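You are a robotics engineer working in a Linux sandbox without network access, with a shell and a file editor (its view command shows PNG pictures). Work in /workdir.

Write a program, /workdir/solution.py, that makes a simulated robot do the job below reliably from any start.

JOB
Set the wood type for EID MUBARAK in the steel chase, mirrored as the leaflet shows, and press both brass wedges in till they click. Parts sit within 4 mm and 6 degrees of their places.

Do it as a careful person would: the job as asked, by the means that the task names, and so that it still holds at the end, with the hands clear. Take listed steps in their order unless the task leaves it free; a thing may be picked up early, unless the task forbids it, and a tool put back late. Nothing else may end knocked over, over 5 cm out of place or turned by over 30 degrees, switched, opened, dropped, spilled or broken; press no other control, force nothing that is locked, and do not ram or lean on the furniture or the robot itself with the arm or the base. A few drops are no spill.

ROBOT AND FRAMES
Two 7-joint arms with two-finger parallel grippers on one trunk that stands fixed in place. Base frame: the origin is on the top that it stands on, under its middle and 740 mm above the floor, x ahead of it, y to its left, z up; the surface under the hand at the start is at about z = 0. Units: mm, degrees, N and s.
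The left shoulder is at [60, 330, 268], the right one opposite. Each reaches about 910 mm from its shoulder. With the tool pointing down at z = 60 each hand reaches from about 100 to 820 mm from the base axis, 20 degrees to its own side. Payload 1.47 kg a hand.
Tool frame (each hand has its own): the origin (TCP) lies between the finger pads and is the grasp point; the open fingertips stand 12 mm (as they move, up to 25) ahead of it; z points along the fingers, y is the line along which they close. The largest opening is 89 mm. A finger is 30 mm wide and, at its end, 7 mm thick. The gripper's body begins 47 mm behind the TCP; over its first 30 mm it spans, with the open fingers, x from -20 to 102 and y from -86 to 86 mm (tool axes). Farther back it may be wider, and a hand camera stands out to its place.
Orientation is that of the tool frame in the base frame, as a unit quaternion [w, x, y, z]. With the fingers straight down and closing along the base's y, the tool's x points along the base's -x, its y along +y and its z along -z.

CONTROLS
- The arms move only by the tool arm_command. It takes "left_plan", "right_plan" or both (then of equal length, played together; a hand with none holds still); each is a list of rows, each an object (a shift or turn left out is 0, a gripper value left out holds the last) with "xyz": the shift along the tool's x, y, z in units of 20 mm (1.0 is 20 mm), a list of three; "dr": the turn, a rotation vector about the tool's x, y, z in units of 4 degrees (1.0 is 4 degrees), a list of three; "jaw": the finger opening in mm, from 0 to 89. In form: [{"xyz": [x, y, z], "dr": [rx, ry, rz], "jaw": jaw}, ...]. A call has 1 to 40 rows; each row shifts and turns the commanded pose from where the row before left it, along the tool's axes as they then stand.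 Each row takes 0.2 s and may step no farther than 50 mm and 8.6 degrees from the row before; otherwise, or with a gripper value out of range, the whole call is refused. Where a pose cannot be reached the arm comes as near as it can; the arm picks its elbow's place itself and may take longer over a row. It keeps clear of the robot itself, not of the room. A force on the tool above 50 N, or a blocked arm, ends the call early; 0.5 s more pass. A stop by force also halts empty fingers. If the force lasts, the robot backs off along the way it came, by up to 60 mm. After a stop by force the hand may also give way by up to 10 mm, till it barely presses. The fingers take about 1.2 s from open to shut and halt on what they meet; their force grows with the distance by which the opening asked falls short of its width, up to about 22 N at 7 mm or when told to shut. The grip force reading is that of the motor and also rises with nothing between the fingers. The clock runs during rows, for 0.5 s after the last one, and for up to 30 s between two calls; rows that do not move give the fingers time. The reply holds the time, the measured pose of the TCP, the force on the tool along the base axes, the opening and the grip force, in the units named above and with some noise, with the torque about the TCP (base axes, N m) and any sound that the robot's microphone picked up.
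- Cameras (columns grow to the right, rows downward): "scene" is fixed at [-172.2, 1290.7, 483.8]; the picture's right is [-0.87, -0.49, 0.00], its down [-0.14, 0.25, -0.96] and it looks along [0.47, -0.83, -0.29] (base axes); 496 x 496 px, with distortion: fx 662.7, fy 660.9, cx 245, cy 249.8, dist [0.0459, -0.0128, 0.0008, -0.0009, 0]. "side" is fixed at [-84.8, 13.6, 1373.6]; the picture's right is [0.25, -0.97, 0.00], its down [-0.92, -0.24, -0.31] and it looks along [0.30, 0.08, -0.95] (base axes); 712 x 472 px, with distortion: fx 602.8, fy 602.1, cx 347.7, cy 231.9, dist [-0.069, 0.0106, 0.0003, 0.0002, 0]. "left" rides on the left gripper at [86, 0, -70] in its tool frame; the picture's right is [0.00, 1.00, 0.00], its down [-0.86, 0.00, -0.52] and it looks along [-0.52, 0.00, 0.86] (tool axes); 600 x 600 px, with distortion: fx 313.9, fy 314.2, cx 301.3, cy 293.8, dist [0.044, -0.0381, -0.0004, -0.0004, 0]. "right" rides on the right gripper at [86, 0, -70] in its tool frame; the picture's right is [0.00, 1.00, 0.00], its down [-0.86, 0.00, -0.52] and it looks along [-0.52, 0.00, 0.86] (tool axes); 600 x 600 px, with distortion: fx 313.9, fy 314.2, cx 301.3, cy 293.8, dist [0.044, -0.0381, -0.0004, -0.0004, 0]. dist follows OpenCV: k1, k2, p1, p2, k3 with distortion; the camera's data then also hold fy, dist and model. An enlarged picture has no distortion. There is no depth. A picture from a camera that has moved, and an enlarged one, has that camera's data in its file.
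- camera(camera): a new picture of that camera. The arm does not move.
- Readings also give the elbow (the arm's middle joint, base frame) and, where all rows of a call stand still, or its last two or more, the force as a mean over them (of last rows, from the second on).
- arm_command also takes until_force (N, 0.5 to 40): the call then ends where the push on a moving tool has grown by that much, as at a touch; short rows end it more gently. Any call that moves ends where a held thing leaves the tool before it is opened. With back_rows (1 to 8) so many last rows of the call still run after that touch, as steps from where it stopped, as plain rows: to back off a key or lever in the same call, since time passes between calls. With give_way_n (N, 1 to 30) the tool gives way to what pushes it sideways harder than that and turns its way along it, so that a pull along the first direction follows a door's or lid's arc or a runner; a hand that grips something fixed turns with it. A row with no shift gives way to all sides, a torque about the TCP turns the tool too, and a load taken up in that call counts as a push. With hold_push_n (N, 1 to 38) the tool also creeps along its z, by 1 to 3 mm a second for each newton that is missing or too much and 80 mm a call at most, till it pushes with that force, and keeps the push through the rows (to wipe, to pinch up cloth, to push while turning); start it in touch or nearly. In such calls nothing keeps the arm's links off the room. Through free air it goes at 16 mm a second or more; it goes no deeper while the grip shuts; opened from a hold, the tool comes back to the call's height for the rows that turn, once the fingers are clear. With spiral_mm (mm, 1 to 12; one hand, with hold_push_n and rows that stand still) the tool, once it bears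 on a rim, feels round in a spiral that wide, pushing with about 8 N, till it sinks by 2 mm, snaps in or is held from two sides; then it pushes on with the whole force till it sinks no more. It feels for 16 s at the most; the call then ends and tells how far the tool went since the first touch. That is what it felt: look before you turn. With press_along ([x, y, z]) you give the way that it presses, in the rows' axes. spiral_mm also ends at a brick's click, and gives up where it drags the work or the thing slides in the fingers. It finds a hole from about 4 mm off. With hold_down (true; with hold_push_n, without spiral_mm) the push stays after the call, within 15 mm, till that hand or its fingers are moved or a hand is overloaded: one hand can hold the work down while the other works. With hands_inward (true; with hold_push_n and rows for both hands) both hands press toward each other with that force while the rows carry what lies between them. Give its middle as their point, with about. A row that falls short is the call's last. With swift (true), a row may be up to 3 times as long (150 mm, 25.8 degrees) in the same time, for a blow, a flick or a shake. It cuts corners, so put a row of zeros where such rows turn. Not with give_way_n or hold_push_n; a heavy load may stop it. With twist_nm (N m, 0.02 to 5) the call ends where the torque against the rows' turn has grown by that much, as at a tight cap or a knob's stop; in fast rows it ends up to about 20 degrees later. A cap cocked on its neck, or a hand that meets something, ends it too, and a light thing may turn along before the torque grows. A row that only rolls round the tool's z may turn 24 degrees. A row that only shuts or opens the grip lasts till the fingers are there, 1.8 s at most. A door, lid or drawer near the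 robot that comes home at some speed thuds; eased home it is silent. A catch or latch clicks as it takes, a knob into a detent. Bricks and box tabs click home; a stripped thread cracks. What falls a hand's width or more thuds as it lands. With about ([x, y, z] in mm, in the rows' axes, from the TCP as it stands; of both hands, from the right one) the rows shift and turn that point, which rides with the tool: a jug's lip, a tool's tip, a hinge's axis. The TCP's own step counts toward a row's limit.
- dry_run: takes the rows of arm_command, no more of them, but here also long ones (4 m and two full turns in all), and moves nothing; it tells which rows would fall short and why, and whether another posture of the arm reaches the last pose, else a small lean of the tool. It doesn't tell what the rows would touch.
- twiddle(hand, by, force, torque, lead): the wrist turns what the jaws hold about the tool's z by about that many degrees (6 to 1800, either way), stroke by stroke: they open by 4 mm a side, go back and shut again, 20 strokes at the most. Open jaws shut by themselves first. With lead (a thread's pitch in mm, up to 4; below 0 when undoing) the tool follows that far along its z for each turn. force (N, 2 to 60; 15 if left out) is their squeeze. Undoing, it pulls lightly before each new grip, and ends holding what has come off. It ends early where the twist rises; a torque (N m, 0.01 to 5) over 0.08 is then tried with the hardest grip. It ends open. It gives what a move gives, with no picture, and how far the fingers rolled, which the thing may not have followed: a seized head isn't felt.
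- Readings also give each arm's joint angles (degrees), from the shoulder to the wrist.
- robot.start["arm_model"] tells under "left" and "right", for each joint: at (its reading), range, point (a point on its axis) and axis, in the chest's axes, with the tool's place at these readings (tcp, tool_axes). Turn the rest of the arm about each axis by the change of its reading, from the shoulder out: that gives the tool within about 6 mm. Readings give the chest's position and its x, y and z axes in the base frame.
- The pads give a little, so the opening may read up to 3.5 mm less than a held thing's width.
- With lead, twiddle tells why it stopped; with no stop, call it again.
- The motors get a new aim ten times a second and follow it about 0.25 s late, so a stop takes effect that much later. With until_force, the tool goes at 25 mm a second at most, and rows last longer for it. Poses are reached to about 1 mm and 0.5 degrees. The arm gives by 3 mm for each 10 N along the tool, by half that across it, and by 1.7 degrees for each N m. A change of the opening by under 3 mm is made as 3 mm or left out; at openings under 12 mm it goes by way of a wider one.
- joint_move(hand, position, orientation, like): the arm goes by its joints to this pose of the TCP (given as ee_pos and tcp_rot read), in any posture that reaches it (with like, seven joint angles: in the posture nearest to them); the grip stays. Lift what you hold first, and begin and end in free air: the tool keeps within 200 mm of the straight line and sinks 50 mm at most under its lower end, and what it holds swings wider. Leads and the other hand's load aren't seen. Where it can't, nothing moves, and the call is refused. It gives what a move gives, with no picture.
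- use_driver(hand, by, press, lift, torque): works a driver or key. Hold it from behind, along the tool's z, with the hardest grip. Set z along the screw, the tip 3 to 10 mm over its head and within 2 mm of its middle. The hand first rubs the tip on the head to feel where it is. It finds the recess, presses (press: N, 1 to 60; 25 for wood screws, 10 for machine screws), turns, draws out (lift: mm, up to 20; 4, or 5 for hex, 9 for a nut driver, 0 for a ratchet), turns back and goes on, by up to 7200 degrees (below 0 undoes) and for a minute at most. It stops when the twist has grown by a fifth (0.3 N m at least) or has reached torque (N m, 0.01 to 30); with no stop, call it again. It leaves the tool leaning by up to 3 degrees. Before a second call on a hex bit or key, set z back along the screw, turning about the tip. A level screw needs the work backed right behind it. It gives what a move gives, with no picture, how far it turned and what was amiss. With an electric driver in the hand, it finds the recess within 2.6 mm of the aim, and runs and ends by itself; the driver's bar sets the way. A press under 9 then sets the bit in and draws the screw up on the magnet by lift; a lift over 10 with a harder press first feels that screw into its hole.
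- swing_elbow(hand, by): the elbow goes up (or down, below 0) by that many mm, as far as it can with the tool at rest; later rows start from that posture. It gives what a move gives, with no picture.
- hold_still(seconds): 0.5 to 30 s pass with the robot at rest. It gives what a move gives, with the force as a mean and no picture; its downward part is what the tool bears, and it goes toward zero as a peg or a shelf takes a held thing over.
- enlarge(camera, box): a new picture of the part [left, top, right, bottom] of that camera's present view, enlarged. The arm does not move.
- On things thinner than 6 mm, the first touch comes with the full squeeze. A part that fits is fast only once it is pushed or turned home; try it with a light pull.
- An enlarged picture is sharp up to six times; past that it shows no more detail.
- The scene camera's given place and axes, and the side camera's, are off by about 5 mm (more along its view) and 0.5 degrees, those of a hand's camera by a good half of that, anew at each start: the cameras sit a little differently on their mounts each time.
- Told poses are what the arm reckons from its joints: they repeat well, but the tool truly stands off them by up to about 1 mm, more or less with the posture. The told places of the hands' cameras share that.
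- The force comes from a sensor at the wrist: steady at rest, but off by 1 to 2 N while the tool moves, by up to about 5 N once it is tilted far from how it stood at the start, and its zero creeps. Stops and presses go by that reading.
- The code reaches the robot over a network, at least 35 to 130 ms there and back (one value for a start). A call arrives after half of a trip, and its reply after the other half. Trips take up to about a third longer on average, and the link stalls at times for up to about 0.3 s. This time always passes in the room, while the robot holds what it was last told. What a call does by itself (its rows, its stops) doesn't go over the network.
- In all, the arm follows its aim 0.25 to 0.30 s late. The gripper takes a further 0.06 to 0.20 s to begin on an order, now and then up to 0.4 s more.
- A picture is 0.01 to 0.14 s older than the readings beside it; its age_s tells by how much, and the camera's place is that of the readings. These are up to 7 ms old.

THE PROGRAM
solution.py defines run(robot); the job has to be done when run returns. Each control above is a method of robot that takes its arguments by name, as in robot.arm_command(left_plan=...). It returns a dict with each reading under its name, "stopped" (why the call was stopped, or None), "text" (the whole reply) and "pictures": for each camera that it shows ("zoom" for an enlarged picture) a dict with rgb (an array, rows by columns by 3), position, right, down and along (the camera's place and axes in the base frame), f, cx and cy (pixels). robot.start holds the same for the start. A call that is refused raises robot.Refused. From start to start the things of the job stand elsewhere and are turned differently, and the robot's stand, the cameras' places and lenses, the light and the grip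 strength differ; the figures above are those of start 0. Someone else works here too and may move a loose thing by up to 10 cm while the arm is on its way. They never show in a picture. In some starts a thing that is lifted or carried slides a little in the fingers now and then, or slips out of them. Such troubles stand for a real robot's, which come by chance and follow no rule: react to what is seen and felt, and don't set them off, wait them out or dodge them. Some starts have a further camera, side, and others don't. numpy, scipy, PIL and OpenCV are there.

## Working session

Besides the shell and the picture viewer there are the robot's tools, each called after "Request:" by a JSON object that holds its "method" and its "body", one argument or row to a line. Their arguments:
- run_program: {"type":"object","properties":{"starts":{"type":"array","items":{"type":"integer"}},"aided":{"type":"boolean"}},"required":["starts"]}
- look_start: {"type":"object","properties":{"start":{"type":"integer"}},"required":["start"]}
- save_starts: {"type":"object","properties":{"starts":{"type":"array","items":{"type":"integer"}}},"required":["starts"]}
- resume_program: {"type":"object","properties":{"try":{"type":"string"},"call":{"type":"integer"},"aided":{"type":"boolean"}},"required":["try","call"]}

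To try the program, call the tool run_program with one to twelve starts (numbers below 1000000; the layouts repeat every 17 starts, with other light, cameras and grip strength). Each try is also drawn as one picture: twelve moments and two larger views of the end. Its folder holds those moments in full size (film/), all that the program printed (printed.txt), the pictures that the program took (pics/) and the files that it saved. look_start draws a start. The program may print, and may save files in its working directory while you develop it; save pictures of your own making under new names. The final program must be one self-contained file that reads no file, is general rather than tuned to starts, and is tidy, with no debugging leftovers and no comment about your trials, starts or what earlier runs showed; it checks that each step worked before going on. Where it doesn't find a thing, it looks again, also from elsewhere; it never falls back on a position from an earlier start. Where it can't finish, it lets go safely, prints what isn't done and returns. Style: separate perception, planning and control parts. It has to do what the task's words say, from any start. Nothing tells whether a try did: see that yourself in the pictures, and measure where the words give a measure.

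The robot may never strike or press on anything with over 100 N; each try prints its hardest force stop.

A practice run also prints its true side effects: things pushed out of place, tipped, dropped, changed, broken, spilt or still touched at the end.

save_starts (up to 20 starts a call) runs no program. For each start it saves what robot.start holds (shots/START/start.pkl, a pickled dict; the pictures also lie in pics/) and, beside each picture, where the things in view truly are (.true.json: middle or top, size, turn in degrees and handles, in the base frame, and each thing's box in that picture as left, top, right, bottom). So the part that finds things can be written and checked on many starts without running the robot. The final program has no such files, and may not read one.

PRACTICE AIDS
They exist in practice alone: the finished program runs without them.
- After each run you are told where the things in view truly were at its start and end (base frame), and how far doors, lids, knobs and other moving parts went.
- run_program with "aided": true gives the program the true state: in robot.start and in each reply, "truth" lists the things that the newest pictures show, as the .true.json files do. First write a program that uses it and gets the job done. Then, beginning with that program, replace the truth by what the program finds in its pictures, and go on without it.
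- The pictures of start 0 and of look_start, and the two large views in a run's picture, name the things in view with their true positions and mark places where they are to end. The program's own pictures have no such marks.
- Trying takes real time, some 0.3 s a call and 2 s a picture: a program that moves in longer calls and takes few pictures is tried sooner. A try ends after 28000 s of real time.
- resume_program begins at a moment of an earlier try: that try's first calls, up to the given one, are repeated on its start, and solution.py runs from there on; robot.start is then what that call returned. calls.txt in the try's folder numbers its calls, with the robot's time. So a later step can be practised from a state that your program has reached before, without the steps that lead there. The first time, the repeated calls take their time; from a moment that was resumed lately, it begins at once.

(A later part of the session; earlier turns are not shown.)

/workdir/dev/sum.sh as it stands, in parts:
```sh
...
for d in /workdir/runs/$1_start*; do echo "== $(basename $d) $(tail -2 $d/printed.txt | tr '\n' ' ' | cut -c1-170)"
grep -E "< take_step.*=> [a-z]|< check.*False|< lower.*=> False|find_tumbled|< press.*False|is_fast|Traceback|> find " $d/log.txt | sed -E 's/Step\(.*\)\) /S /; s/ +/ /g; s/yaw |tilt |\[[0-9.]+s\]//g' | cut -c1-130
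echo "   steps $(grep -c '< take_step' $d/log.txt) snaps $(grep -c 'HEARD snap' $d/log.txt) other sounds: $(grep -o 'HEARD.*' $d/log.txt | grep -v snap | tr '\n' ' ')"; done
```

```bash
cd /workdir && for s in 24 26 3 12; do echo "== $s"; grep -E "TOPPLE|< find_bare|< find_glyph|< find_tumbled.*(None).*XX|< take_step|< look_round|< forget|spiral" runs/023_start$s/log.txt | sed -E 's/Step\([0-9.]+ (left|right) (\([^)]*\)) final=([A-Za-z]+).*\)\) /\2 \3 /; s/ +/ /g; s/yaw |tilt |\[[0-9.]+s\]|=> None//g; s/\[(pic ?)+\]//; s/^ [0-9]+ [0-9.]+//' | cut -c1-110 | awk 'NR<=70' | tr '\n' '|'; echo; done
```

```text
== 24
 < take_step crescent(144.7 -128.0 15.7 84.4 90.5) (1, 30, 1) False   | < take_step crescent(144.7 -128.0 15.7 84.4 90.5) (1, 120, 1) False => unreachable  | TOPPLE no step crescent| TOPPLED crescent(144.7 -128.0 15.7 84.4 90.5)| < forget crescent(144.7 -128.0 15.7 84.4 90.5)   | < look_round crescent [144.7, -128.0, 15.7] 6 => False  | < look_round crescent [80.0, -80.0, 0.0] 3 => True  | < take_step crescent(373.0 -65.1 17.1 -90.0 0.0) (1, 60, 0) True   | TOPPLE no step E| TOPPLE no step E| TOPPLED E(453.0 206.5 19.6 1.0 0.0)| < forget E(453.0 206.5 19.6 1.0 0.0)   | < look_round E [453.0, 206.5, 19.6] 6 => True  | < take_step E(373.1 -38.9 16.9 -90.1 0.0) (1, 0, 0) True   | < take_step I(145.5 -128.0 6.5 -36.0 90.0) (1, 30, 1) False   | TOPPLED I(145.5 -128.0 6.5 -36.0 90.0)| < forget I(145.5 -128.0 6.5 -36.0 90.0)   | < find_bare  I [145.5, -128.0, 6.5]   | < look_round I [145.5, -128.0, 6.5] 6 => True  | < find_glyph  I?(143.3 -128.4 6.5 152.4 90.0)   | < find_glyph  I(144.0 -128.0 6.5 172.7 90.0)   | < take_step I(144.1 -128.2 12.1 91.1 0.0) (1, 30, 1) False   | < take_step I(372.8 -21.8 17.3 -90.2 0.0) (1, 0, 0) True   | < take_step D(144.1 -128.5 13.1 -33.7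 89.4) (1, 300, 1) False   | TOPPLED D(144.1 -128.5 13.1 -33.7 89.4)| < forget D(144.1 -128.5 13.1 -33.7 89.4)   | < look_round D [144.1, -128.5, 13.1] 6 => True  | < take_step D(373.7 2.6 17.0 -91.3 1.0) (1, 300, 1) True   | < take_step D(373.5 2.0 18.0 -90.5 0.4) (1, 0, 1) True   | < take_step D(373.8 -1.5 17.7 -90.3 0.1) (1, 0, 1) True   | < take_step star(192.3 16.7 16.6 6.4 89.9) (1, 45, 0) False   | < take_step star(192.7 15.0 11.5 -22.3 180.0) (1, 120, 1) False   | TOPPLED star(192.7 15.0 11.5 -22.3 180.0)| < forget star(192.7 15.0 11.5 -22.3 180.0)   | < find_bare  star [192.7, 15.0, 11.5]   | < look_round star [192.7, 15.0, 11.5] 6 => True  | < find_glyph  star?(190.7 15.8 11.5 157.7 180.0)   | < find_glyph  star?(192.8 16.6 11.5 157.8 180.0)   | < find_glyph  star?(192.9 15.2 11.5 157.6 180.0)   | < find_glyph  star?(192.9 15.2 11.5 157.6 180.0)   | < take_step star?(194.0 15.6 11.5 157.8 180.0) (1, 150, 0) False => missed  | < forget star?(194.0 15.6 11.5 157.8 180.0)   | < find_bare  star [194.0, 15.6, 11.5]   | < look_round star [194.0, 15.6, 11.5] 6 => True  | < find_glyph  star?(191.9 -36.8 11.5 -17.7 180.0)   | < find_glyph  star?(191.2 -35.6 11.5 -17.9 180.0)   | < find_glyph  star?(192.8 -35.8 11.5 -17.7 180.0)   | < find_glyph  star?(192.1 -34.8 11.5 -17.8 180.0)   | < take_step star?(192.6 15.5 16.6 112.6 89.7) (1, 120, 1) False   | < forget star(201.0 -12.7 21.1 -124.2 27.5)   | < take_step star(201.0 -12.7 21.1 -124.2 27.5) (1, 345, 0) True => elsewhere  | < find_glyph  star?(192.5 15.6 16.6 -58.9 89.5)   | < find_glyph  star?(191.8 16.4 16.8 108.2 90.0)   | < find_glyph  star(191.4 16.8 16.5 -61.1 90.0)   | < take_step star(373.4 28.1 16.7 -90.2 0.2) (1, 30, 1) True   |
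== 26
 TOPPLE no step crescent| TOPPLE no step crescent| TOPPLED crescent(155.4 42.6 11.5 -95.7 0.0)| < forget crescent(155.4 42.6 11.5 -95.7 0.0)   | < look_round crescent [155.4, 42.6, 11.5] 6 => True  | < take_step crescent(354.4 39.2 16.9 -87.9 0.5) (1, 0, 1) True   | < take_step E(447.8 128.5 11.0 -44.8 90.1) (1, 30, 1) False   | < take_step E(447.5 128.0 11.7 -86.4 179.5) (1, 120, 1) False   | TOPPLED E(447.5 128.0 11.7 -86.4 179.5)| < forget E(447.5 128.0 11.7 -86.4 179.5)   | < find_bare  E [447.5, 128.0, 11.7]   | < look_round E [447.5, 128.0, 11.7] 6 => True  | < find_glyph  E?(448.0 127.9 11.0 61.1 90.0)   | < find_glyph  E?(448.6 127.6 11.6 93.7 180.0)   | < find_glyph  E?(448.1 127.7 11.5 93.5 180.0)   | < find_glyph  E?(448.4 127.4 11.5 -86.4 180.0)   | < take_step E?(448.0 127.7 11.0 -95.5 90.1) (1, 150, 0) False   | < find_glyph  E(447.5 127.8 11.2 -82.9 90.7)   | < take_step E(447.8 127.5 11.5 92.8 0.1) (1, 60, 0) False   | < forget E(416.7 111.8 60.5 143.4 0.4)   | < take_step E(416.7 111.8 60.5 143.4 0.4) (1, 0, 0) True => lost  | < take_step E(352.9 66.5 17.4 -87.5 0.1) (1, 0, 0) True   | < take_step I(258.4 -52.1 34.2 90.2 0.0) (1, 30, 1) False => missed  | < take_step I(258.4 -52.1 34.2 90.2 0.0) (1, 30, 1) False => missed  | < forget I(258.4 -52.1 34.2 90.2 0.0)   | < take_step I(258.4 -52.1 34.2 90.2 0.0) (1, 60, 0) False => elsewhere  | < forget I(270.3 -43.9 17.3 74.5 22.3)   | < take_step I(270.3 -43.9 17.3 74.5 22.3) (1, 0, 0) False => elsewhere  | < take_step I(351.6 84.6 16.9 -87.7 0.2) (1, 0, 1) True   | < take_step D(175.6 26.7 13.0 25.7 90.0) (1, 330, 0) False   | TOPPLED D(175.6 26.7 13.0 25.7 90.0)| < forget D(175.6 26.7 13.0 25.7 90.0)   | < find_bare  D [175.6, 26.7, 13.0]   | < find_bare  D [175.6, 26.7, 13.0]   | < look_round D [175.6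, 26.7, 13.0] 6 => True  | < find_glyph  D?(176.8 28.4 13.1 43.4 90.0)   | < find_glyph  D(175.8 25.6 13.0 92.7 90.0)   | < take_step D(352.7 103.4 17.3 -87.5 0.2) (1, 300, 1) True   | < take_step star(192.2 48.4 16.5 48.6 89.9) (1, 60, 0) False   | < take_step star(192.2 48.2 11.6 -114.2 179.7) (1, 135, 0) False   | TOPPLED star(192.2 48.2 11.6 -114.2 179.7)| < forget star(192.2 48.2 11.6 -114.2 179.7)   | < find_bare  star [192.2, 48.2, 11.6]   | < look_round star [192.2, 48.2, 11.6] 6 => True  | < find_glyph  star?(192.1 47.7 11.5 -113.9 180.0)   | < find_glyph  star?(192.2 47.4 11.5 -113.9 180.0)   | < find_glyph  star?(192.2 47.4 11.5 -113.9 180.0)   | < find_glyph  star?(191.6 48.1 11.5 -113.9 180.0)   | < take_step star?(176.1 32.3 16.6 69.6 89.8) (1, 210, 1) False   | < find_glyph  star?(176.1 32.3 16.6 69.6 89.8)   | < find_glyph  star?(175.9 31.1 16.5 71.2 90.0)   | < find_glyph  star?(177.4 32.1 16.5 -59.1 90.0)   | < find_glyph  star(176.1 31.5 16.5 -100.6 90.0)   | < take_step star(351.1 132.7 17.8 -87.6 0.0) (1, 300, 1) True   |
== 3
 < take_step crescent(144.8 -128.0 15.7 -116.3 89.5) (1, 30, 1) False   | < take_step crescent(143.0 -127.8 15.7 13.2 90.6) (1, 120, 1) False => unreachable  | < take_step crescent(145.1 -127.7 11.5 24.6 179.9) (1, 135, 1) False   | TOPPLED crescent(145.1 -127.7 11.5 24.6 179.9)| < forget crescent(145.1 -127.7 11.5 24.6 179.9)   | < find_bare  crescent [145.1, -127.7, 11.5]   | < look_round crescent [145.1, -127.7, 11.5] 6 => True  | < find_glyph  crescent?(146.0 -128.9 11.5 25.1 180.0)   | < find_glyph  crescent?(146.0 -128.9 11.5 25.1 180.0)   | < find_glyph  crescent?(146.7 -126.9 11.5 25.2 180.0)   | < find_glyph  crescent?(143.3 -128.6 11.5 24.8 180.0)   | < take_step crescent?(143.7 -128.5 15.6 82.4 90.1) (1, 150, 0) False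   | < find_glyph  crescent(142.2 -129.4 15.5 82.6 90.0)   | < take_step crescent(359.3 -52.4 17.6 -88.5 0.2) (1, 45, 1) True   | < take_step E(430.5 319.0 19.5 47.7 0.0) (1, 45, 1) False => missed  | < forget E(430.5 319.0 19.5 47.7 0.0)   | < take_step E(430.5 319.0 19.5 47.7 0.0) (1, 30, 1) False => elsewhere  | < look_round E [430.5, 319.0, 19.5] 6 => True  | < take_step E(358.5 -24.9 18.2 -88.4 0.8) (1, 0, 1) True   | < take_step E(358.6 -24.4 17.9 -88.6 0.4) (1, 0, 1) True   | < take_step I(147.3 -128.7 14.6 171.8 90.0) (1, 30, 1) False   | TOPPLED I(147.3 -128.7 14.6 171.8 90.0)| < forget I(147.3 -128.7 14.6 171.8 90.0)   | < find_bare  I [147.3, -128.7, 14.6]   | < look_round I [147.3, -128.7, 14.6] 6 => True  | < find_glyph  I?(145.9 -128.6 6.6 12.4 90.0)   | < find_glyph  I(143.4 -128.9 6.5 157.4 90.0)   | < take_step I(144.0 -128.0 11.5 -3.9 0.0) (1, 330, 0) False   | < take_step I(357.7 -8.9 17.3 -88.3 0.0) (1, 0, 1) True   | < take_step D(193.0 31.8 12.3 171.3 0.5) (1, 330, 0) False => unreachable  | < take_step D(192.2 32.1 13.1 -115.6 89.5) (1, 315, 1) False   | TOPPLED D(192.2 32.1 13.1 -115.6 89.5)| < forget D(192.2 32.1 13.1 -115.6 89.5)   | < find_bare  D [192.2, 32.1, 13.1]   | < find_bare  D [192.2, 32.1, 13.1]   | < look_round D [192.2, 32.1, 13.1] 6 => True  | < find_glyph  D?(191.4 32.1 13.2 150.3 90.0)   | < find_glyph  D(192.3 32.3 13.0 -109.9 90.0)   | < take_step D(358.1 11.1 17.2 -88.5 0.5) (1, 300, 1) True   | TOPPLE no step star| TOPPLE no step star| TOPPLED star(206.0 132.4 11.5 124.0 0.0)| < forget star(206.0 132.4 11.5 124.0 0.0)   | < look_round star [206.0, 132.4, 11.5] 6 => True  | < take_step star(356.6 39.4 17.0 -88.2 0.2) (1, 345, 0) True   |
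== 12
 < take_step crescent(256.0 48.3 15.7 -166.6 89.4) (1, 30, 1) False   | < take_step crescent(257.4 48.8 15.8 -144.0 88.8) (1, 120, 1) False => missed  | < take_step crescent(257.4 48.8 15.8 -144.0 88.8) (1, 120, 1) False => unreachable  | TOPPLE no step crescent| TOPPLED crescent(257.4 48.8 15.8 -144.0 88.8)| < forget crescent(257.4 48.8 15.8 -144.0 88.8)   | < find_bare  crescent [257.4, 48.8, 15.8]   | < look_round crescent [257.4, 48.8, 15.8] 6 => True  | < find_glyph  crescent?(215.8 -3.6 15.5 27.7 90.0)   | < find_glyph  crescent?(215.3 -3.6 15.6 -106.4 90.0)   | < find_glyph  crescent(214.3 -4.2 15.5 -151.6 90.0)   | < forget star(605.1 456.2 11.5 10.9 0.0)   | < take_step crescent(562.1 395.3 16.6 -44.2 0.2) (1, 30, 1) True   | TOPPLE no step E| TOPPLE no step E| TOPPLED E(691.8 632.2 11.5 89.0 0.0)| < forget E(691.8 632.2 11.5 89.0 0.0)   | < look_round E [691.8, 632.2, 11.5] 6 => True  | < take_step E(543.4 412.9 16.7 -44.2 0.5) (1, 0, 1) True   | TOPPLE no step I| TOPPLED I(625.3 246.5 11.5 25.5 0.0)| < forget I(625.3 246.5 11.5 25.5 0.0)   | < look_round I [625.3, 246.5, 11.5] 6 => True  | < take_step I(530.5 426.2 16.7 -44.2 0.0) (1, 0, 1) True   | < take_step D(354.1 550.6 13.0 5.1 90.0) (1, 330, 0) False   | TOPPLED D(354.1 550.6 13.0 5.1 90.0)| < forget D(354.1 550.6 13.0 5.1 90.0)   | < find_bare  D [354.1, 550.6, 13.0]   | < look_round D [354.1, 550.6, 13.0] 6 => True  | < find_glyph  D?(352.5 552.6 13.1 19.1 90.0)   | < find_glyph  D(354.0 551.5 13.0 101.9 90.0)   | < take_step D(516.9 438.6 15.9 -44.1 0.3) (1, 300, 1) True   | TOPPLE no step star| TOPPLE no step star| TOPPLED star(607.4 460.9 19.5 10.8 0.0)| < forget star(607.4 460.9 19.5 10.8 0.0)   | < look_round star [607.4, 460.9, 19.5] 6 => True  | < take_step star(496.0 459.5 15.7 -44.2 0.4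) (1, 0, 1) True   |
```

```bash
cd /workdir && f() { grep -vE "identify|follow_chase|follow_part|hold_still|enlarge|camera|next_step" $1 | sed -E 's/Step\([0-9.]+ (left|right) (\([^)]*\)) final=([A-Za-z]+).*goal (\([^)]*\))\)/S\2 \4/; s/ +/ /g; s/yaw |tilt |\[[0-9.]+s\]|=> None//g; s/the commanded pose.*//; s/STOP stopped//' | awk -v a=$2 -v b=$3 '$1>=a && $1<=b' | cut -c1-${4:-190}; }; declare -f f > dev/f.sh; grep -n "look_round crescent" runs/023_start24/log.txt | cut -c1-80; grep "take_step D" runs/023_start24/log.txt | cut -c1-40;  grep "take_step E" runs/023_start3/log.txt | cut -c1-40; grep "take_step I" runs/023_start26/log.txt | cut -c1-40; grep "star(201" runs/023_start24/log.txt | cut -c1-120
```

```text
207:  82   99.5     > look_round crescent [144.7, -128.0, 15.7] 6
212:  82   99.5     < look_round crescent [144.7, -128.0, 15.7] 6 => False [1.0s
528: 195  240.0     > look_round crescent [80.0, -80.0, 0.0] 3
549: 201  252.4     < look_round crescent [80.0, -80.0, 0.0] 3 => True [6.6s] 
 311  430.4 > take_step D(215.0 339.7 11
 329  460.3 < take_step D(144.1 -128.5 1
 332  462.9   > take_step D(144.7 -128.9
 352  494.4   < take_step D(373.7 2.6 17
 352  494.4   > take_step D(373.7 2.6 17
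 372  521.8   < take_step D(373.5 2.0 18
 372  521.8   > take_step D(373.5 2.0 18
 390  544.5   < take_step D(373.8 -1.5 1
 143  212.1 > take_step E(430.5 319.0 19
 153  227.3 < take_step E(430.5 319.0 19
 153  227.3 > take_step E(430.5 319.0 19
 156  230.2 < take_step E(430.5 319.0 19
 159  232.9   > take_step E(370.9 249.4 
 176  256.2   < take_step E(358.5 -24.9 
 176  256.2   > take_step E(358.5 -24.9 
 194  278.4   < take_step E(358.6 -24.4 
 177  255.5 > take_step I(258.4 -52.1 34
 186  269.1 < take_step I(258.4 -52.1 34
 186  269.1 > take_step I(258.4 -52.1 34
 198  289.2 < take_step I(258.4 -52.1 34
 198  289.2 > take_step I(258.4 -52.1 34
 202  295.8 < take_step I(258.4 -52.1 34
 202  295.8   > take_step I(270.3 -43.9 
 205  301.6   < take_step I(270.3 -43.9 
 205  301.6   > take_step I(204.0 24.2 1
 222  327.1   < take_step I(351.6 84.6 1
 496  719.6     < identify pic False [210.0, -24.0, 26.0] => star(201.0 -12.7 20.6 yaw -124.2 tilt 27.5) [0.1s] 
 496  719.6   < misfit star(201.0 -12.7 21.1 yaw -124.2 tilt 27.5) slot:star => [[41.5, -173.6, 4.3] 40.90] [0.0s] 
 496  719.6   < next_step star(201.0 -12.7 21.1 yaw -124.2 tilt 27.5) (374.8 28.0 16.3 yaw -90.3 tilt 0.2) [] => Step(10
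 496  719.6   > take_step star(201.0 -12.7 21.1 yaw -124.2 tilt 27.5) Step(10.3 right (1, 345, 0) final=True g=[-9.   0.
 499  724.2       < follow_part pic star(201.0 -12.7 21.1 yaw -124.2 tilt 27.5) => False [0.1s] 
 499  724.2       < forget star(201.0 -12.7 21.1 yaw -124.2 tilt 27.5) => None [0.0s] 
 499  724.2     < pick star(201.0 -12.7 21.1 yaw -124.2 tilt 27.5) Step(10.3 right (1, 345, 0) final=True g=[-9.   0.  2
 499  724.2   < take_step star(201.0 -12.7 21.1 yaw -124.2 tilt 27.5) Step(10.3 right (1, 345, 0) final=True g=[-9.   0.
```

```bash
cd /workdir; ls; ls src dev; wc -l src/*.py; cat dev/f.sh; cat dev/mk.py; cat dev/wrap.py
```

```text
dev
lib_dev.py
pics
runs
shots
solution.py
src
start0
state.pkl
dev:
base.py
bundle.py
common.py
data.py
e1.py
e2.py
e3.py
e4.py
e5.py
e6.py
e7.py
e8.py
ed.py
f.sh
f1.py
f2.py
f3.py
f4.py
f5.py
f6.py
glyphs.pkl
glyphs.py
h1.py
h2.py
jm.py
k1.py
k2.py
kin.py
leaf.py
leafs.pkl
leaftex.npy
lg.py
lg.sh
look.py
mk.py
mock.py
mont.py
p1.py
p2.py
p3.py
p4.py
p5.py
plan.py
rec.py
replay.py
resume.py
snap.py
st.py
sum.sh
t1.py
t2.py
t3.py
t4.py
w0.py
w1.py
w2.py
w3.py
w4.py
w5.py
w6.py
wrap.py

src:
00_head.py
10_perception.py
11_finding.py
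12_scene.py
20_arm.py
21_space.py
22_steps.py
30_control.py
40_job.py
   174 src/00_head.py
   315 src/10_perception.py
   404 src/11_finding.py
   286 src/12_scene.py
   169 src/20_arm.py
   184 src/21_space.py
   281 src/22_steps.py
   114 src/30_control.py
   519 src/40_job.py
  2446 total
f () 
{ 
    grep -vE "identify|follow_chase|follow_part|hold_still|enlarge|camera|next_step" $1 | sed -E 's/Step\([0-9.]+ (left|right) (\([^)]*\)) final=([A-Za-z]+).*goal (\([^)]*\))\)/S\2 \4/; s/ +/ /g; s/yaw |tilt |\[[0-9.]+s\]|=> None//g; s/the commanded pose.*//; s/STOP stopped//' | awk -v a=$2 -v b=$3 '$1>=a && $1<=b' | cut -c1-${4:-190}
}
import glob,sys
def source(extra=()):
    return ''.join(open(f).read() for f in sorted(glob.glob('/workdir/src/*.py'))+list(extra))
if __name__=='__main__':
    open('/workdir/solution.py','w').write(source(sys.argv[1:]))


# ---------------- development wrapper ----------------
import pickle as _pickle, time as _time, traceback as _tb, zlib as _zlib, os as _os
_LOG = [None]; _T = [0.0, 0]
def _show(p): return '(%.1f %.1f %.1f yaw %.1f tilt %.1f)' % (*p[:3, 3], yaw_of(p), np.degrees(np.arccos(np.clip(p[2, 2], -1, 1))))
def _fmt(a):
    if isinstance(a, Part): return '%s%s%s' % (a.kind, '' if a.sure else '?', _show(a.pose))
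    if isinstance(a, Step): return 'Step(%.1f %s %s final=%s g=%s open %.0f goal %s)' % (a.cost, a.side, a.key[1], a.final, np.round(a.grasp.pose[:3, 3], 1), a.grasp.opening, _show(a.goal))
    if isinstance(a, Slot): return 'slot:' + a.kind
    if isinstance(a, Picture): return 'pic'
    if isinstance(a, np.ndarray):
        if a.shape == (4, 4): return _show(a)
        return str(np.round(a, 1).tolist()) if a.size <= 7 else 'arr%s' % (a.shape,)
    if isinstance(a, (list, tuple)): return '[%s]' % ' '.join(map(_fmt, a)) if len(a) <= 4 else 'list%d' % len(a)
    if callable(a): return 'fn'
    if isinstance(a, float): return '%.2f' % a
    return str(a)[:90]
def log(*a):
    if _LOG[0]: _LOG[0].write('%4d %6.1f %s\n' % (_T[1], _T[0], ' '.join(x if isinstance(x, str) else _fmt(x) for x in a))); _LOG[0].flush()
_depth = [0]
def _trace(cls, name, before=False):
    f = getattr(cls, name)
    def g(self, *a, **k):
        if before: log('  ' * _depth[0] + '> ' + name, *a)
        t = _time.process_time(); _depth[0] += 1
        try: r = f(self, *a, **k)
        finally: _depth[0] -= 1
        log('  ' * _depth[0] + '< ' + name, *a, '=>', r, '[%.1fs]' % (_time.process_time() - t), _show(self.chase) if name == 'follow_chase' and r else '')
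        return r
    setattr(cls, name, g)
for _n in ('fill', 'press', 'take_step', 'survey', 'study_wedge', 'study_block', 'look_round', 'search', 'put_aside', 'check', 'find', 'find_parts', 'is_fast'):
    if hasattr(Job, _n): _trace(Job, _n, True)
for _c, _ns in ((Job, ('pick', 'put', 'lower', 'work_in', 'travel', 'carry', 'find_leaflet')), (Planner, ('next_step', 'clearing')), (Hands, ('calibrate',)),
                (Scene, ('follow_chase', 'follow_part', 'identify', 'find_taper', 'follow_held', 'misfit', 'find_tumbled', 'find_bare', 'find_glyph', 'forget'))):
    for _n in _ns:
        if hasattr(_c, _n): _trace(_c, _n)
class _Recorder:
    def __init__(s, robot, out):
        s._r, s._f = robot, out and open(out, 'wb'); s.start, s.Refused = robot.start, robot.Refused
        s._save(('start', {}, robot.start))
    def _save(s, item):
        if s._f: _pickle.dump(_zlib.compress(_pickle.dumps(item), 1), s._f); s._f.flush()
    def __getattr__(s, name):
        def call(**k):
            try: r = getattr(s._r, name)(**k)
            except s.Refused as e:
                log('    REFUSED', name, str(e)[:300]); s._save((name, k, str(e))); raise
            _T[0] = r.get('t', _T[0]); _T[1] += 1; s._save((name, k, r))
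            side = k.get('hand') or ('left' if 'left_plan' in k else 'right')
            if name in ('arm_command', 'joint_move'):
                rows = k.get(side + '_plan', [])
                log('      .', name[:3], side, 'n=%d' % len(rows), 'jaw=%s' % rows[0]['jaw'] if rows and 'jaw' in rows[0] else '', str(r[side + '_ee_pos']), 'o=%s' % r[side + '_opening'],
                    'F', str(r[side + '_contact_force']), 'q', str([round(x) for x in r[side + '_joint angles']]), 'STOP ' + str(r['stopped'])[:110] if r.get('stopped') else '', 'HEARD ' + str(r['heard']) if r.get('heard') else '')
            elif name == 'dry_run':
                if any('short' in x for x in r): log('      . dry', r['text'][:400])
            else: log('      .', name, str(k))
            return r
        return call
_run = run
def run(robot, out='rec.pkl', logname='log.txt'):
    _LOG[0] = open(logname, 'w'); _T[:] = 0.0, 0; t = _time.time()
    try: _run(_Recorder(robot, out))
    except Exception:
        log(_tb.format_exc()); print(_tb.format_exc()[-700:])
    print('sim %.0f s, real %.0f s, %d calls' % (_T[0], _time.time() - t, _T[1]))
```

```bash
cd /workdir; cat src/40_job.py
```

```text
# ======================================================================================
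# The job
# ======================================================================================

SLIDE_FORCE, TOUCH_FORCE, FEELING_FORCE, EASING_FORCE, PRESS_FORCES = 5.0, 6.0, 8.0, 14.0, (30.0, 39.0)
RELEASE_ROOM = 8.0
ALL_ROUND = [(heading, 0) for heading in range(0, 360, 45)]


class CannotFinish(Exception):
    pass


class Job:
    def __init__(self, robot):
        self.start = robot.start
        self.hands = Hands(robot)
        self.scene = Scene()
        self.planner = Planner(robot.start, self.scene, self.hands.postures)
        self.clicked, self.doubted, self.in_view = [], [], []

    # ---- Getting about ----

    def travel(self, side, posture, pose=None, load=None):
        """Takes an arm to a posture by joint moves, or by rows where those are refused; tells whether it did."""
        hands, avoid = self.hands, []
        for _ in range(10):
            space = self.planner.space(side, hands.opening(side), load=load)
            route = space.joint_route(hands.postures[side], posture, avoid)
            if route is None:
                return False
            for via in route:
                before, last = hands.postures[side], np.array_equal(via, posture)
                aim = pose if last and pose is not None else space.arm.forward(via)[0]
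                stop = hands.joint_move(side, aim, via)
                if stop == "refused":
                    poses = space.tool_way(before, via)
                    if poses is None or not hands.can_follow(side, poses):
                        avoid.append(np.array([before, via]))
                        break
                    stop = hands.follow(side, [*poses[:-1], aim])
                if stop or last:
                    return not stop
                if np.abs(hands.postures[side] - via).max() > 10:
                    break
        return False

    def park(self, side):
        return self.planner.is_parked(side) or self.travel(side, self.planner.parking(side))

    def reach(self, side, posture, pose):
        """Brings an empty hand to a pose, with the other arm out of its way."""
        self.park(SIDES[1 - SIDES.index(side)])
        if np.abs(self.hands.postures[side] - posture).max() < 20:
            poses = between(self.hands.aims[side], pose)
            if self.planner.space(side, self.hands.opening(side)).hand_slack(poses).min() > 3:
                if not self.hands.follow(side, poses):
                    return True
        return self.travel(side, posture, pose)

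    def reach_any(self, poses, costs=None, sides=SIDES):
        """Brings a hand to one of the poses; gives its side and the pose's index, or None."""
        for side, posture, k in self.planner.look(poses, sides, costs)[:4]:
            if self.reach(side, posture, poses[k]):
                return side, k
        return None

    def carry(self, side, part, above, put):
        """Takes a held part to the pose above its place, level where the arm can."""
        hands, width = self.hands, self.hands.opening(side)
        load = body(part.kind, inverse(hands.aims[side]) @ part.pose)
        space = self.planner.space(side, width, load=load)
        cost, poses = space.level_route(hands.postures[side], hands.aims[side], above, between(above, put))
        if cost < 20 and hands.can_follow(side, [*poses, put]):
            arrived = not hands.follow(side, poses)
        else:
            higher = shift(z=25) @ above
            _, postures, costs = space.stances(put, between(put, higher))
            costs = costs + self.planner.effort(side, postures)
            arrived = not hands.follow(side, lift_of(hands.aims[side], 25)) and any(
                hands.holds(side, width) and self.travel(side, postures[k], higher, load) for k in np.argsort(costs)[:3])
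            arrived = arrived and not hands.follow(side, [above])
        part.pose = hands.aims[side] @ load.pose
        return arrived

    # ---- Looking ----

    def well_seen(self, picture, steepest=50.0):
        balls = [np.vstack([arm.column, arm.balls(self.hands.postures[side])]) for side, arm in self.planner.arms.items()]
        balls += [b for side in SIDES for b in [placed_balls(self.hands.tool(side), BODY_BALLS)]
                  if np.linalg.norm(b[:, :3] - picture.eye, axis=1).min() > 30]
        return self.scene.well_seen(picture, np.vstack([MAST_BALLS, *balls]), steepest)

    def inspect(self, side, place, radius=85.0):
        """Takes a sharp picture round a place and brings the scene up to date with it."""
        scene, picture = self.scene, self.hands.picture(side, place, radius)
        sees_chase = scene.follow_chase(picture)
        self.in_view = scene.take_in(picture, self.well_seen(picture, 62))
        for part in self.in_view:
            if sees_chase and part.slot and part not in self.clicked and not scene.sits(part, part.slot):
                part.slot = None
        return picture

    def looks_at(self, place, radius, headings, slants, most, apart):
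        """Inspects a place from one side after another, and yields the pictures."""
        tried = []
        while len(tried) < most:
            poses, costs = slanted_views(place, headings, slants, self.hands.mounts["left"], tried, apart)
            choice = self.reach_any(poses, costs) if poses else None
            if choice is None:
                return
            picture = self.inspect(choice[0], place, radius)
            tried.append(picture.eye)
            yield picture

    def scan(self, side, picture):
        """Looks closer at what may be unknown parts in a wide picture; gives the cells that it covers."""
        scene, mask = self.scene, self.well_seen(picture)
        scene.follow_chase(picture, search=True)
        left, misses = mask.copy(), 0
        while misses < 2 and not scene.is_complete():
            spots = scene.unknown_spots(picture, left)
            if not spots:
                break
            count, place = len(scene.parts), spots[0][1]
            self.inspect(side, place)
            left &= np.linalg.norm((TABLE - place)[..., :2], axis=-1) > 30
            misses += len(scene.parts) <= count
        return mask

    def search(self, unseen, found, height, pictures=None):
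        """Looks over the table from a height, where most is unseen, until something is found."""
        unseen, tried = unseen.copy(), []
        enough = 0.015 * unseen.sum()
        while not found() and unseen.sum() > enough and len(tried) < 12:
            poses, costs = survey_poses(unseen, height, self.hands.mounts["left"], tried)
            choice = self.reach_any(poses, costs) if poses else None
            if choice is None:
                break
            tried.append(poses[choice[1]])
            picture = self.hands.picture(choice[0])
            unseen[self.scan(choice[0], picture)] = 0
            if pictures is not None:
                pictures.append(picture)
        return found()

    def likely_cells(self, near=None):
        """Weights for where on the table to look first: round a place, else before the leaflet."""
        reach = np.min([np.linalg.norm((TABLE - arm.shoulder)[..., :2], axis=-1) for arm in self.planner.arms.values()], 0)
        cells = self.scene.open_table() & (reach > 75) & (reach < 800) & (np.linalg.norm(TABLE, axis=-1) > 80)
        if near is not None:
            return cells * (np.linalg.norm((TABLE - near)[..., :2], axis=-1) < 150) * 1.0
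        x, y, _ = np.moveaxis(apply(inverse(self.scene.leaflet), TABLE), -1, 0)
        return cells * (TABLE[..., 0] > 60) * (np.abs(x) < 470) * (y > -470) * (y < 130) * 1.0

    def find_leaflet(self):
        """Calibrates the hands' cameras and finds the leaflet, raising and tilting the hands if need be."""
        hands, shots = self.hands, self.start["pictures"]
        fixed = [Picture(shot) for name, shot in shots.items() if name not in SIDES]
        taken = {side: [shots[side]] for side in SIDES}
        pictures = []
        for tilt, yaw in ((0, 0), (22, 0), (0, 35), (0, -70)):
            for side in SIDES:
                if tilt or yaw:
                    aim = hands.aims[side]
                    hands.follow(side, [shift(z=2 * tilt) @ shift(*aim[:3, 3]) @ turn(Z, yaw) @ pose_of(axes=aim[:3, :3]) @ turn(Y, -tilt)])
                    taken[side].append(hands.shoot(side))
                hands.calibrate(side, taken[side])
                pictures.append(hands.as_picture(side, taken[side][-1]))
            self.scene.leaflet = find_leaflet(fixed + pictures)
            if self.scene.leaflet is not None:
                return pictures
        raise CannotFinish("the leaflet was not found")

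    def survey(self):
        scene = self.scene
        pictures = self.find_leaflet()
        unseen = self.likely_cells()
        for side, picture in zip(SIDES, pictures[-2:]):
            unseen[self.scan(side, picture)] = 0
        self.search(unseen, lambda: False, 370, pictures)
        if not self.find(lambda: scene.chase is not None):
            raise CannotFinish("the chase was not found")
        pose, matches = refine_leaflet(pictures, scene.leaflet)
        if matches.max() > 0.5:
            scene.leaflet = pose
        scene.boards = find_boards(pictures, scene.open_table() & ~scene.over_chase(TABLE, 4))

    def find(self, found, near=None):
        """Searches near a place first, then all over the table and from lower down."""
        if found() or near is not None and self.search(self.likely_cells(near), found, 260):
            return True
        return any(self.search(self.likely_cells(), found, height) for height in (330, 250))

    def look_round(self, kind, near, most):
        """Looks at a place from several sides for what is lacking of a kind, however it may lie."""
        scene, pictures = self.scene, []
        for picture in self.looks_at(near * (1, 1, 0) + 15 * Z, 125, ALL_ROUND, ((40, 0), (25, 3)), most, 110):
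            pictures.append(picture)
            if scene.lacks(kind) and kind != "wedge":
                scene.find_tumbled(picture, kind, near, 108)
                if scene.lacks(kind) and len(pictures) > 1:
                    scene.find_bare(pictures, kind, near)
            if not scene.lacks(kind):
                return True
        return False

    def find_parts(self, kind):
        """Finds what is lacking of a kind: where it was last seen, then from above, then place by place."""
        scene, near = self.scene, self.scene.last_seen.get(kind)
        if near is not None and self.look_round(kind, near, 6) or self.find(lambda: not scene.lacks(kind), near):
            return
        places = TABLE[::20, ::20][self.likely_cells()[::20, ::20] > 0]
        far = np.linalg.norm(places - (scene.chase[:3, 3] if near is None else near), axis=1)
        if not any(self.look_round(kind, place, 3) for place in places[np.argsort(far)]):
            raise CannotFinish("the " + kind + " was not found")

    def study_block(self, block):
        """Looks at a bare block's sides until its glyph is seen."""
        edge = block.pose[:2, np.abs(block.pose[2, :3]).argmin()]
        headings = [(np.degrees(np.arctan2(edge[1], edge[0])) + side + askew, abs(askew) / 12)
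                    for side in (0, 90, 180, 270) for askew in (0, 20, -20)]
        pictures = []
        for picture in self.looks_at(block.pose[:3, 3], 55, headings, ((42, 0), (30, 2)), 4, 120):
            pictures.append(picture)
            if block in self.scene.parts:
                self.scene.find_glyph(pictures, block)
            if block.sure or block not in self.scene.parts:
                return

    def study_wedge(self, wedge):
        """Looks along a wedge's length until it is sure which end is the tapered one."""
        length = np.degrees(np.arctan2(wedge.pose[1, 1], wedge.pose[0, 1]))
        headings = [(length + end + askew, abs(askew) / 12) for end in (0, 180) for askew in (0, 25, -25)]
        for picture in self.looks_at(wedge.pose[:3, 3], 55, headings, ((38, 0), (28, 1)), 3, 70):
            if wedge in self.scene.parts:
                self.scene.find_taper(picture, wedge)
            if wedge.sure or wedge not in self.scene.parts:
                return

    def check(self, slots):
        """Looks at the blocks in these slots from above; tells whether they all sit. Those that are in
        none of several views are given up."""
        unseen = [part for part in self.scene.parts if part.kind != "wedge" and any(part.slot is slot for slot in slots)]
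        middle = np.mean([part.pose[:3, 3] for part in unseen], 0)
        for _ in self.looks_at(middle, 125, ALL_ROUND, ((12, 0), (28, 2)), 4, 70):
            unseen = [part for part in unseen if part in self.scene.parts and part not in self.in_view]
            if not unseen:
                break
        for part in unseen:
            self.scene.forget(part)
        return all(self.scene.in_slot(slot) for slot in slots)

    # ---- Moving a part ----

    def pick(self, part, step):
        """Looks at a part from above it, grips and lifts it. Gives None when it holds it, else what was amiss."""
        hands, side, grasp = self.hands, step.side, step.grasp
        expected = part.pose
        if not self.reach(side, step.posture, approach_of(expected @ grasp.pose)[-1]):
            return "unreachable"
        self.inspect(side, expected[:3, 3])
        if part not in self.scene.parts or distance(part.pose, expected) > 9 or angle_between(part.pose, expected) > 9:
            return "elsewhere"
        pick = part.pose @ grasp.pose
        way_in = np.array([*approach_of(pick)[-2::-1], pick])
        if self.planner.space(side, grasp.opening, part).hand_slack(way_in).min() < -0.8:
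            return "elsewhere"
        if not hands.can_follow(side, [*way_in, *lift_of(pick)]):
            return "unreachable"
        if abs(hands.opening(side) - grasp.opening) > 2:
            hands.set_jaw(side, grasp.opening)
        hands.follow(side, way_in, until_force=TOUCH_FORCE)
        amiss = "missed"
        if distance(hands.tool(side), pick) < 2.5:
            hands.set_jaw(side, grasp.width - 10)
            if hands.holds(side, grasp.width):
                height = max(LIFT + CHASE_FLOOR - lowest(part.kind, part.pose), 20)
                gently = TOUCH_FORCE if self.scene.over_chase(pick[:3, 3], 10) else None
                hands.follow(side, lift_of(hands.aims[side], height), until_force=gently)
                if hands.tool(side)[2, 3] > pick[2, 3] + 5 or not hands.holds(side, grasp.width):
                    part.pose, part.held, part.slot = hands.aims[side] @ inverse(grasp.pose), True, None
                    return None
                amiss = "fast"
            hands.set_jaw(side, grasp.opening)
        hands.follow(side, approach_of(hands.aims[side]))
        return amiss

    def put(self, part, step):
        """Takes a held part to the step's goal and lowers it there; tells whether it stands there."""
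        hands, scene, side = self.hands, self.scene, step.side
        in_hand, goal_in_chase = inverse(step.grasp.pose), inverse(scene.chase) @ step.goal

        def entry():
            return (entry_of(part.kind, scene.chase @ goal_in_chase) if step.final else step.goal) @ inverse(in_hand)

        for _ in range(4):
            if not hands.holds(side, step.grasp.width) or not self.carry(side, part, shift(z=LIFT) @ entry(), entry()):
                return False
            picture = hands.picture(side)
            tool = hands.tool(side)
            part.pose = tool @ in_hand
            if step.final and part.kind == "wedge" and part not in self.doubted and hangs_upside_down(picture, part.pose, tool):
                part.sure = False
                self.doubted.append(part)
                return False
            if scene.follow_held(picture, part, tool):
                in_hand = inverse(tool) @ part.pose
            part.pose = hands.aims[side] @ in_hand
            if step.final and not scene.follow_chase(picture, search=True) and not self.find_chase_holding(side, part):
                return False
            above = shift(z=LIFT) @ entry()
            if distance(above, hands.aims[side]) < 10 and angle_between(above, hands.aims[side]) < 12:
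                stands = self.lower(part, step, entry())
                if stands or not step.final or not hands.holds(side, step.grasp.width):
                    return stands
        return False

    def lower(self, part, step, entry):
        """Lowers a held part by feel and slides a block toward its neighbour.
        Tells whether it got down; if not, it is raised again."""
        hands, side = self.hands, step.side
        in_hand = inverse(hands.aims[side]) @ part.pose
        near, bottom = shift(z=LIFT - 8) @ entry, shift(z=1.0 if step.final else -1.0) @ entry
        hands.follow(side, [near, *between(near, bottom, 3)], until_force=TOUCH_FORCE)
        if step.final:
            self.work_in(step, entry[2, 3], 3.0 if part.kind == "wedge" else 1.0)
        short = hands.tool(side)[2, 3] - entry[2, 3]
        if not step.final and short > 4:
            self.scene.bumps.append(step.goal[:3, 3])
        is_down = short < (5.5 if step.final else 11) and hands.holds(side, step.grasp.width)
        if not is_down:
            hands.follow(side, lift_of(hands.aims[side], max(LIFT - short, 1)))
        elif step.final and part.kind != "wedge":
            start, ahead = shift(z=max(1 - short, 0)) @ hands.aims[side], self.scene.chase[:3, 0]
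            way = SIDE_GAP + 1 - (start - entry)[:3, 3] @ ahead
            hands.follow(side, between(start, shift(*way * ahead) @ start, 1), until_force=SLIDE_FORCE)
        part.pose = hands.aims[side] @ in_hand
        return is_down

    def work_in(self, step, home, proud):
        """Works a held part down that has met the slot's rim or a neighbour: straight on, else feeling
        round. The hand is to end so much proud of its home height."""
        hands, side = self.hands, step.side

        def is_short(least, most):
            return least < hands.tool(side)[2, 3] - home < most and hands.holds(side, step.grasp.width)

        for _ in range(2):
            if is_short(proud + 2, CHASE_TOP - CHASE_FLOOR + 2):
                bottom = shift(z=home + proud - hands.tool(side)[2, 3]) @ hands.aims[side]
                hands.follow(side, between(hands.aims[side], bottom, 0.7), until_force=EASING_FORCE)
            if is_short(6, 26):
                hands.feel_round(side, FEELING_FORCE, 3.5)

    def find_chase_holding(self, side, part):
        """Looks for the chase from higher up, with a part in the hand."""
        hands = self.hands
        in_hand = inverse(hands.aims[side]) @ part.pose
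        for _ in range(2):
            higher = lift_of(hands.aims[side], 90)
            if not self.planner.space(side).can_follow(hands.postures[side], higher) or hands.follow(side, higher):
                return False
            part.pose = hands.aims[side] @ in_hand
            if self.scene.follow_chase(hands.picture(side), search=True):
                return True
        return False

    def put_aside(self, part, step):
        """Brings a held part over a free spot, if it can, and lowers it as it hangs."""
        hands, side = self.hands, step.side
        in_hand, up = inverse(hands.aims[side]) @ part.pose, upper_axis(part.pose)
        for spot in self.planner.spots(part):
            put = shift(*spot[:2], np.abs(up) @ HALF[part.kind]) @ level(part.pose, up) @ inverse(in_hand)
            if not hands.holds(side, step.grasp.width):
                return
            is_free = self.planner.space(side, step.grasp.opening).hand_slack(put[None])[0] > 0
            if is_free and self.carry(side, part, shift(z=LIFT) @ put, put):
                break
        self.set_down(side, part)

    def set_down(self, side, part):
        """Lowers a held part straight down until it touches."""
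        start = self.hands.aims[side]
        bottom = shift(z=-1.5 - lowest(part.kind, part.pose)) @ start
        self.hands.follow(side, between(start, bottom, 5), until_force=TOUCH_FORCE)
        part.pose = self.hands.aims[side] @ inverse(start) @ part.pose

    def release(self, side, part):
        hands = self.hands
        part.held, part.felt = False, True
        hands.set_jaw(side, max(hands.opening(side), 20) + RELEASE_ROOM)
        way_up = lift_of(hands.aims[side], CLEAR_HEIGHT)
        is_free = self.planner.space(side, hands.opening(side)).hand_slack(way_up[-1:])[0] > 0
        hands.follow(side, way_up if is_free else lift_of(hands.aims[side]))

    def take_step(self, part, step):
        """Carries out a step and looks at where the part is then. Gives what was amiss, or None."""
        amiss = self.pick(part, step)
        if amiss:
            return amiss
        if not self.put(part, step):
            amiss = "unreachable"
            self.put_aside(part, step)
        if not self.hands.holds(step.side, step.grasp.width):
            amiss = "lost"
            self.scene.forget(part)
        self.release(step.side, part)
        self.inspect(step.side, part.pose[:3, 3] * (1, 1, 0) + 15 * Z, 110)
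        return amiss

    # ---- Filling the chase ----

    def fill(self, slot):
        """Brings a part of the slot's kind into it."""
        scene, failed, looked_again = self.scene, [], False
        for _ in range(24):
            if scene.lacks(slot.kind):
                self.find_parts(slot.kind)
            goal = scene.chase @ slot.pose
            part = min(scene.loose(slot.kind), key=lambda loose: distance(loose.pose, goal))
            if not part.sure and not scene.sits(part, slot):
                (self.study_block if part.is_bare else self.study_wedge)(part)
                if part not in scene.parts:
                    continue
            if scene.sits(part, slot):
                part.slot = slot
                return
            moved, step = self.planner.next_move(part, goal, [key for key in failed if failed.count(key) > 1])
            if moved in self.clicked or step is None and looked_again:
                break
            if step is None:
                failed, looked_again, moved.felt = [], True, False
                next(self.looks_at(moved.pose[:3, 3], 85, ALL_ROUND, ((12, 0), (28, 2)), 1, 0), None)
                continue
            amiss = self.take_step(moved, step)
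            if amiss in (None, "lost"):
                failed, looked_again = [], False
            else:
                failed += [step.key] * (2 if amiss == "unreachable" else 1)
                moved.felt &= amiss != "missed"
        raise CannotFinish("the " + slot.kind + " could not be set")

    def press(self, wedge):
        """Presses a wedge home with the shut fingertips; tells whether it clicked."""
        hands = self.hands
        for force in PRESS_FORCES:
            for side, posture, touch in self.planner.pressing(wedge)[:6]:
                above, near, heard = shift(z=CLEAR_HEIGHT) @ touch, shift(z=5) @ touch, len(hands.sounds)
                hands.set_jaw(side, 0)
                if not self.reach(side, posture, above):
                    continue
                if not hands.follow(side, between(above, near), until_force=TOUCH_FORCE):
                    hands.follow(side, between(near, shift(z=-4 - 0.3 * force) @ touch, 1), until_force=force)
                hands.follow(side, [above], jaw=47)
                if any(word in sound for sound in hands.sounds[heard:] for word in ("snap", "click")):
                    return True
                self.inspect(side, wedge.pose[:3, 3], 110)
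                break
            if wedge.slot is None:
                break
        return False

    def is_fast(self, wedge):
        """Tries with a light pull whether a wedge that did not click is fast. If not, it is taken out."""
        step = self.planner.clearing(wedge, ())
        if step is not None and self.take_step(wedge, step) == "fast":
            return True
        wedge.sure = False
        return False

    def set_line(self, line):
        """Sets a line's blocks in their order, checks them, and locks them with a wedge."""
        scene, slots = self.scene, [slot for slot in SLOTS if slot.line is line]
        for _ in range(3 * len(slots)):
            empty = [slot for slot in slots if scene.in_slot(slot) is None]
            if not empty:
                wedge = scene.in_slot(slots[-1])
                if self.press(wedge) or wedge.slot and self.is_fast(wedge):
                    self.clicked.append(wedge)
                    return
            elif empty[0].kind != "wedge" or self.check(slots[:-1]):
                self.fill(empty[0])
        raise CannotFinish("a line could not be locked")

    def run(self):
        self.survey()
        for line in LINES:
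            self.set_line(line)
        if not self.check(SLOTS):
            raise CannotFinish("not all blocks were seen in their places at the end")

    def let_go(self):
        """Sets down what a hand still holds, and takes the hands up and clear."""
        hands = self.hands
        for part in [part for part in self.scene.parts if part.held]:
            side = min(SIDES, key=lambda side: distance(hands.aims[side], part.pose))
            self.set_down(side, part)
            self.release(side, part)
        for side in SIDES:
            if hands.aims[side][2, 3] < 140:
                hands.follow(side, lift_of(hands.aims[side], 150 - hands.aims[side][2, 3]), until_force=20)

    def report(self):
        missing = ", ".join(slot.kind for slot in SLOTS if self.scene.in_slot(slot) is None) or "nothing"
        return "not in its place: %s; wedges pressed home: %d of %d" % (missing, len(self.clicked), len(LINES))


def run(robot):
    job = Job(robot)
    try:
        job.run()
        print("Done: the type is set and both wedges are pressed home.")
    except (CannotFinish, robot.Refused) as reason:
        print("Not finished: %s (%s)." % (reason, job.report()))
    finally:
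        job.let_go()
```

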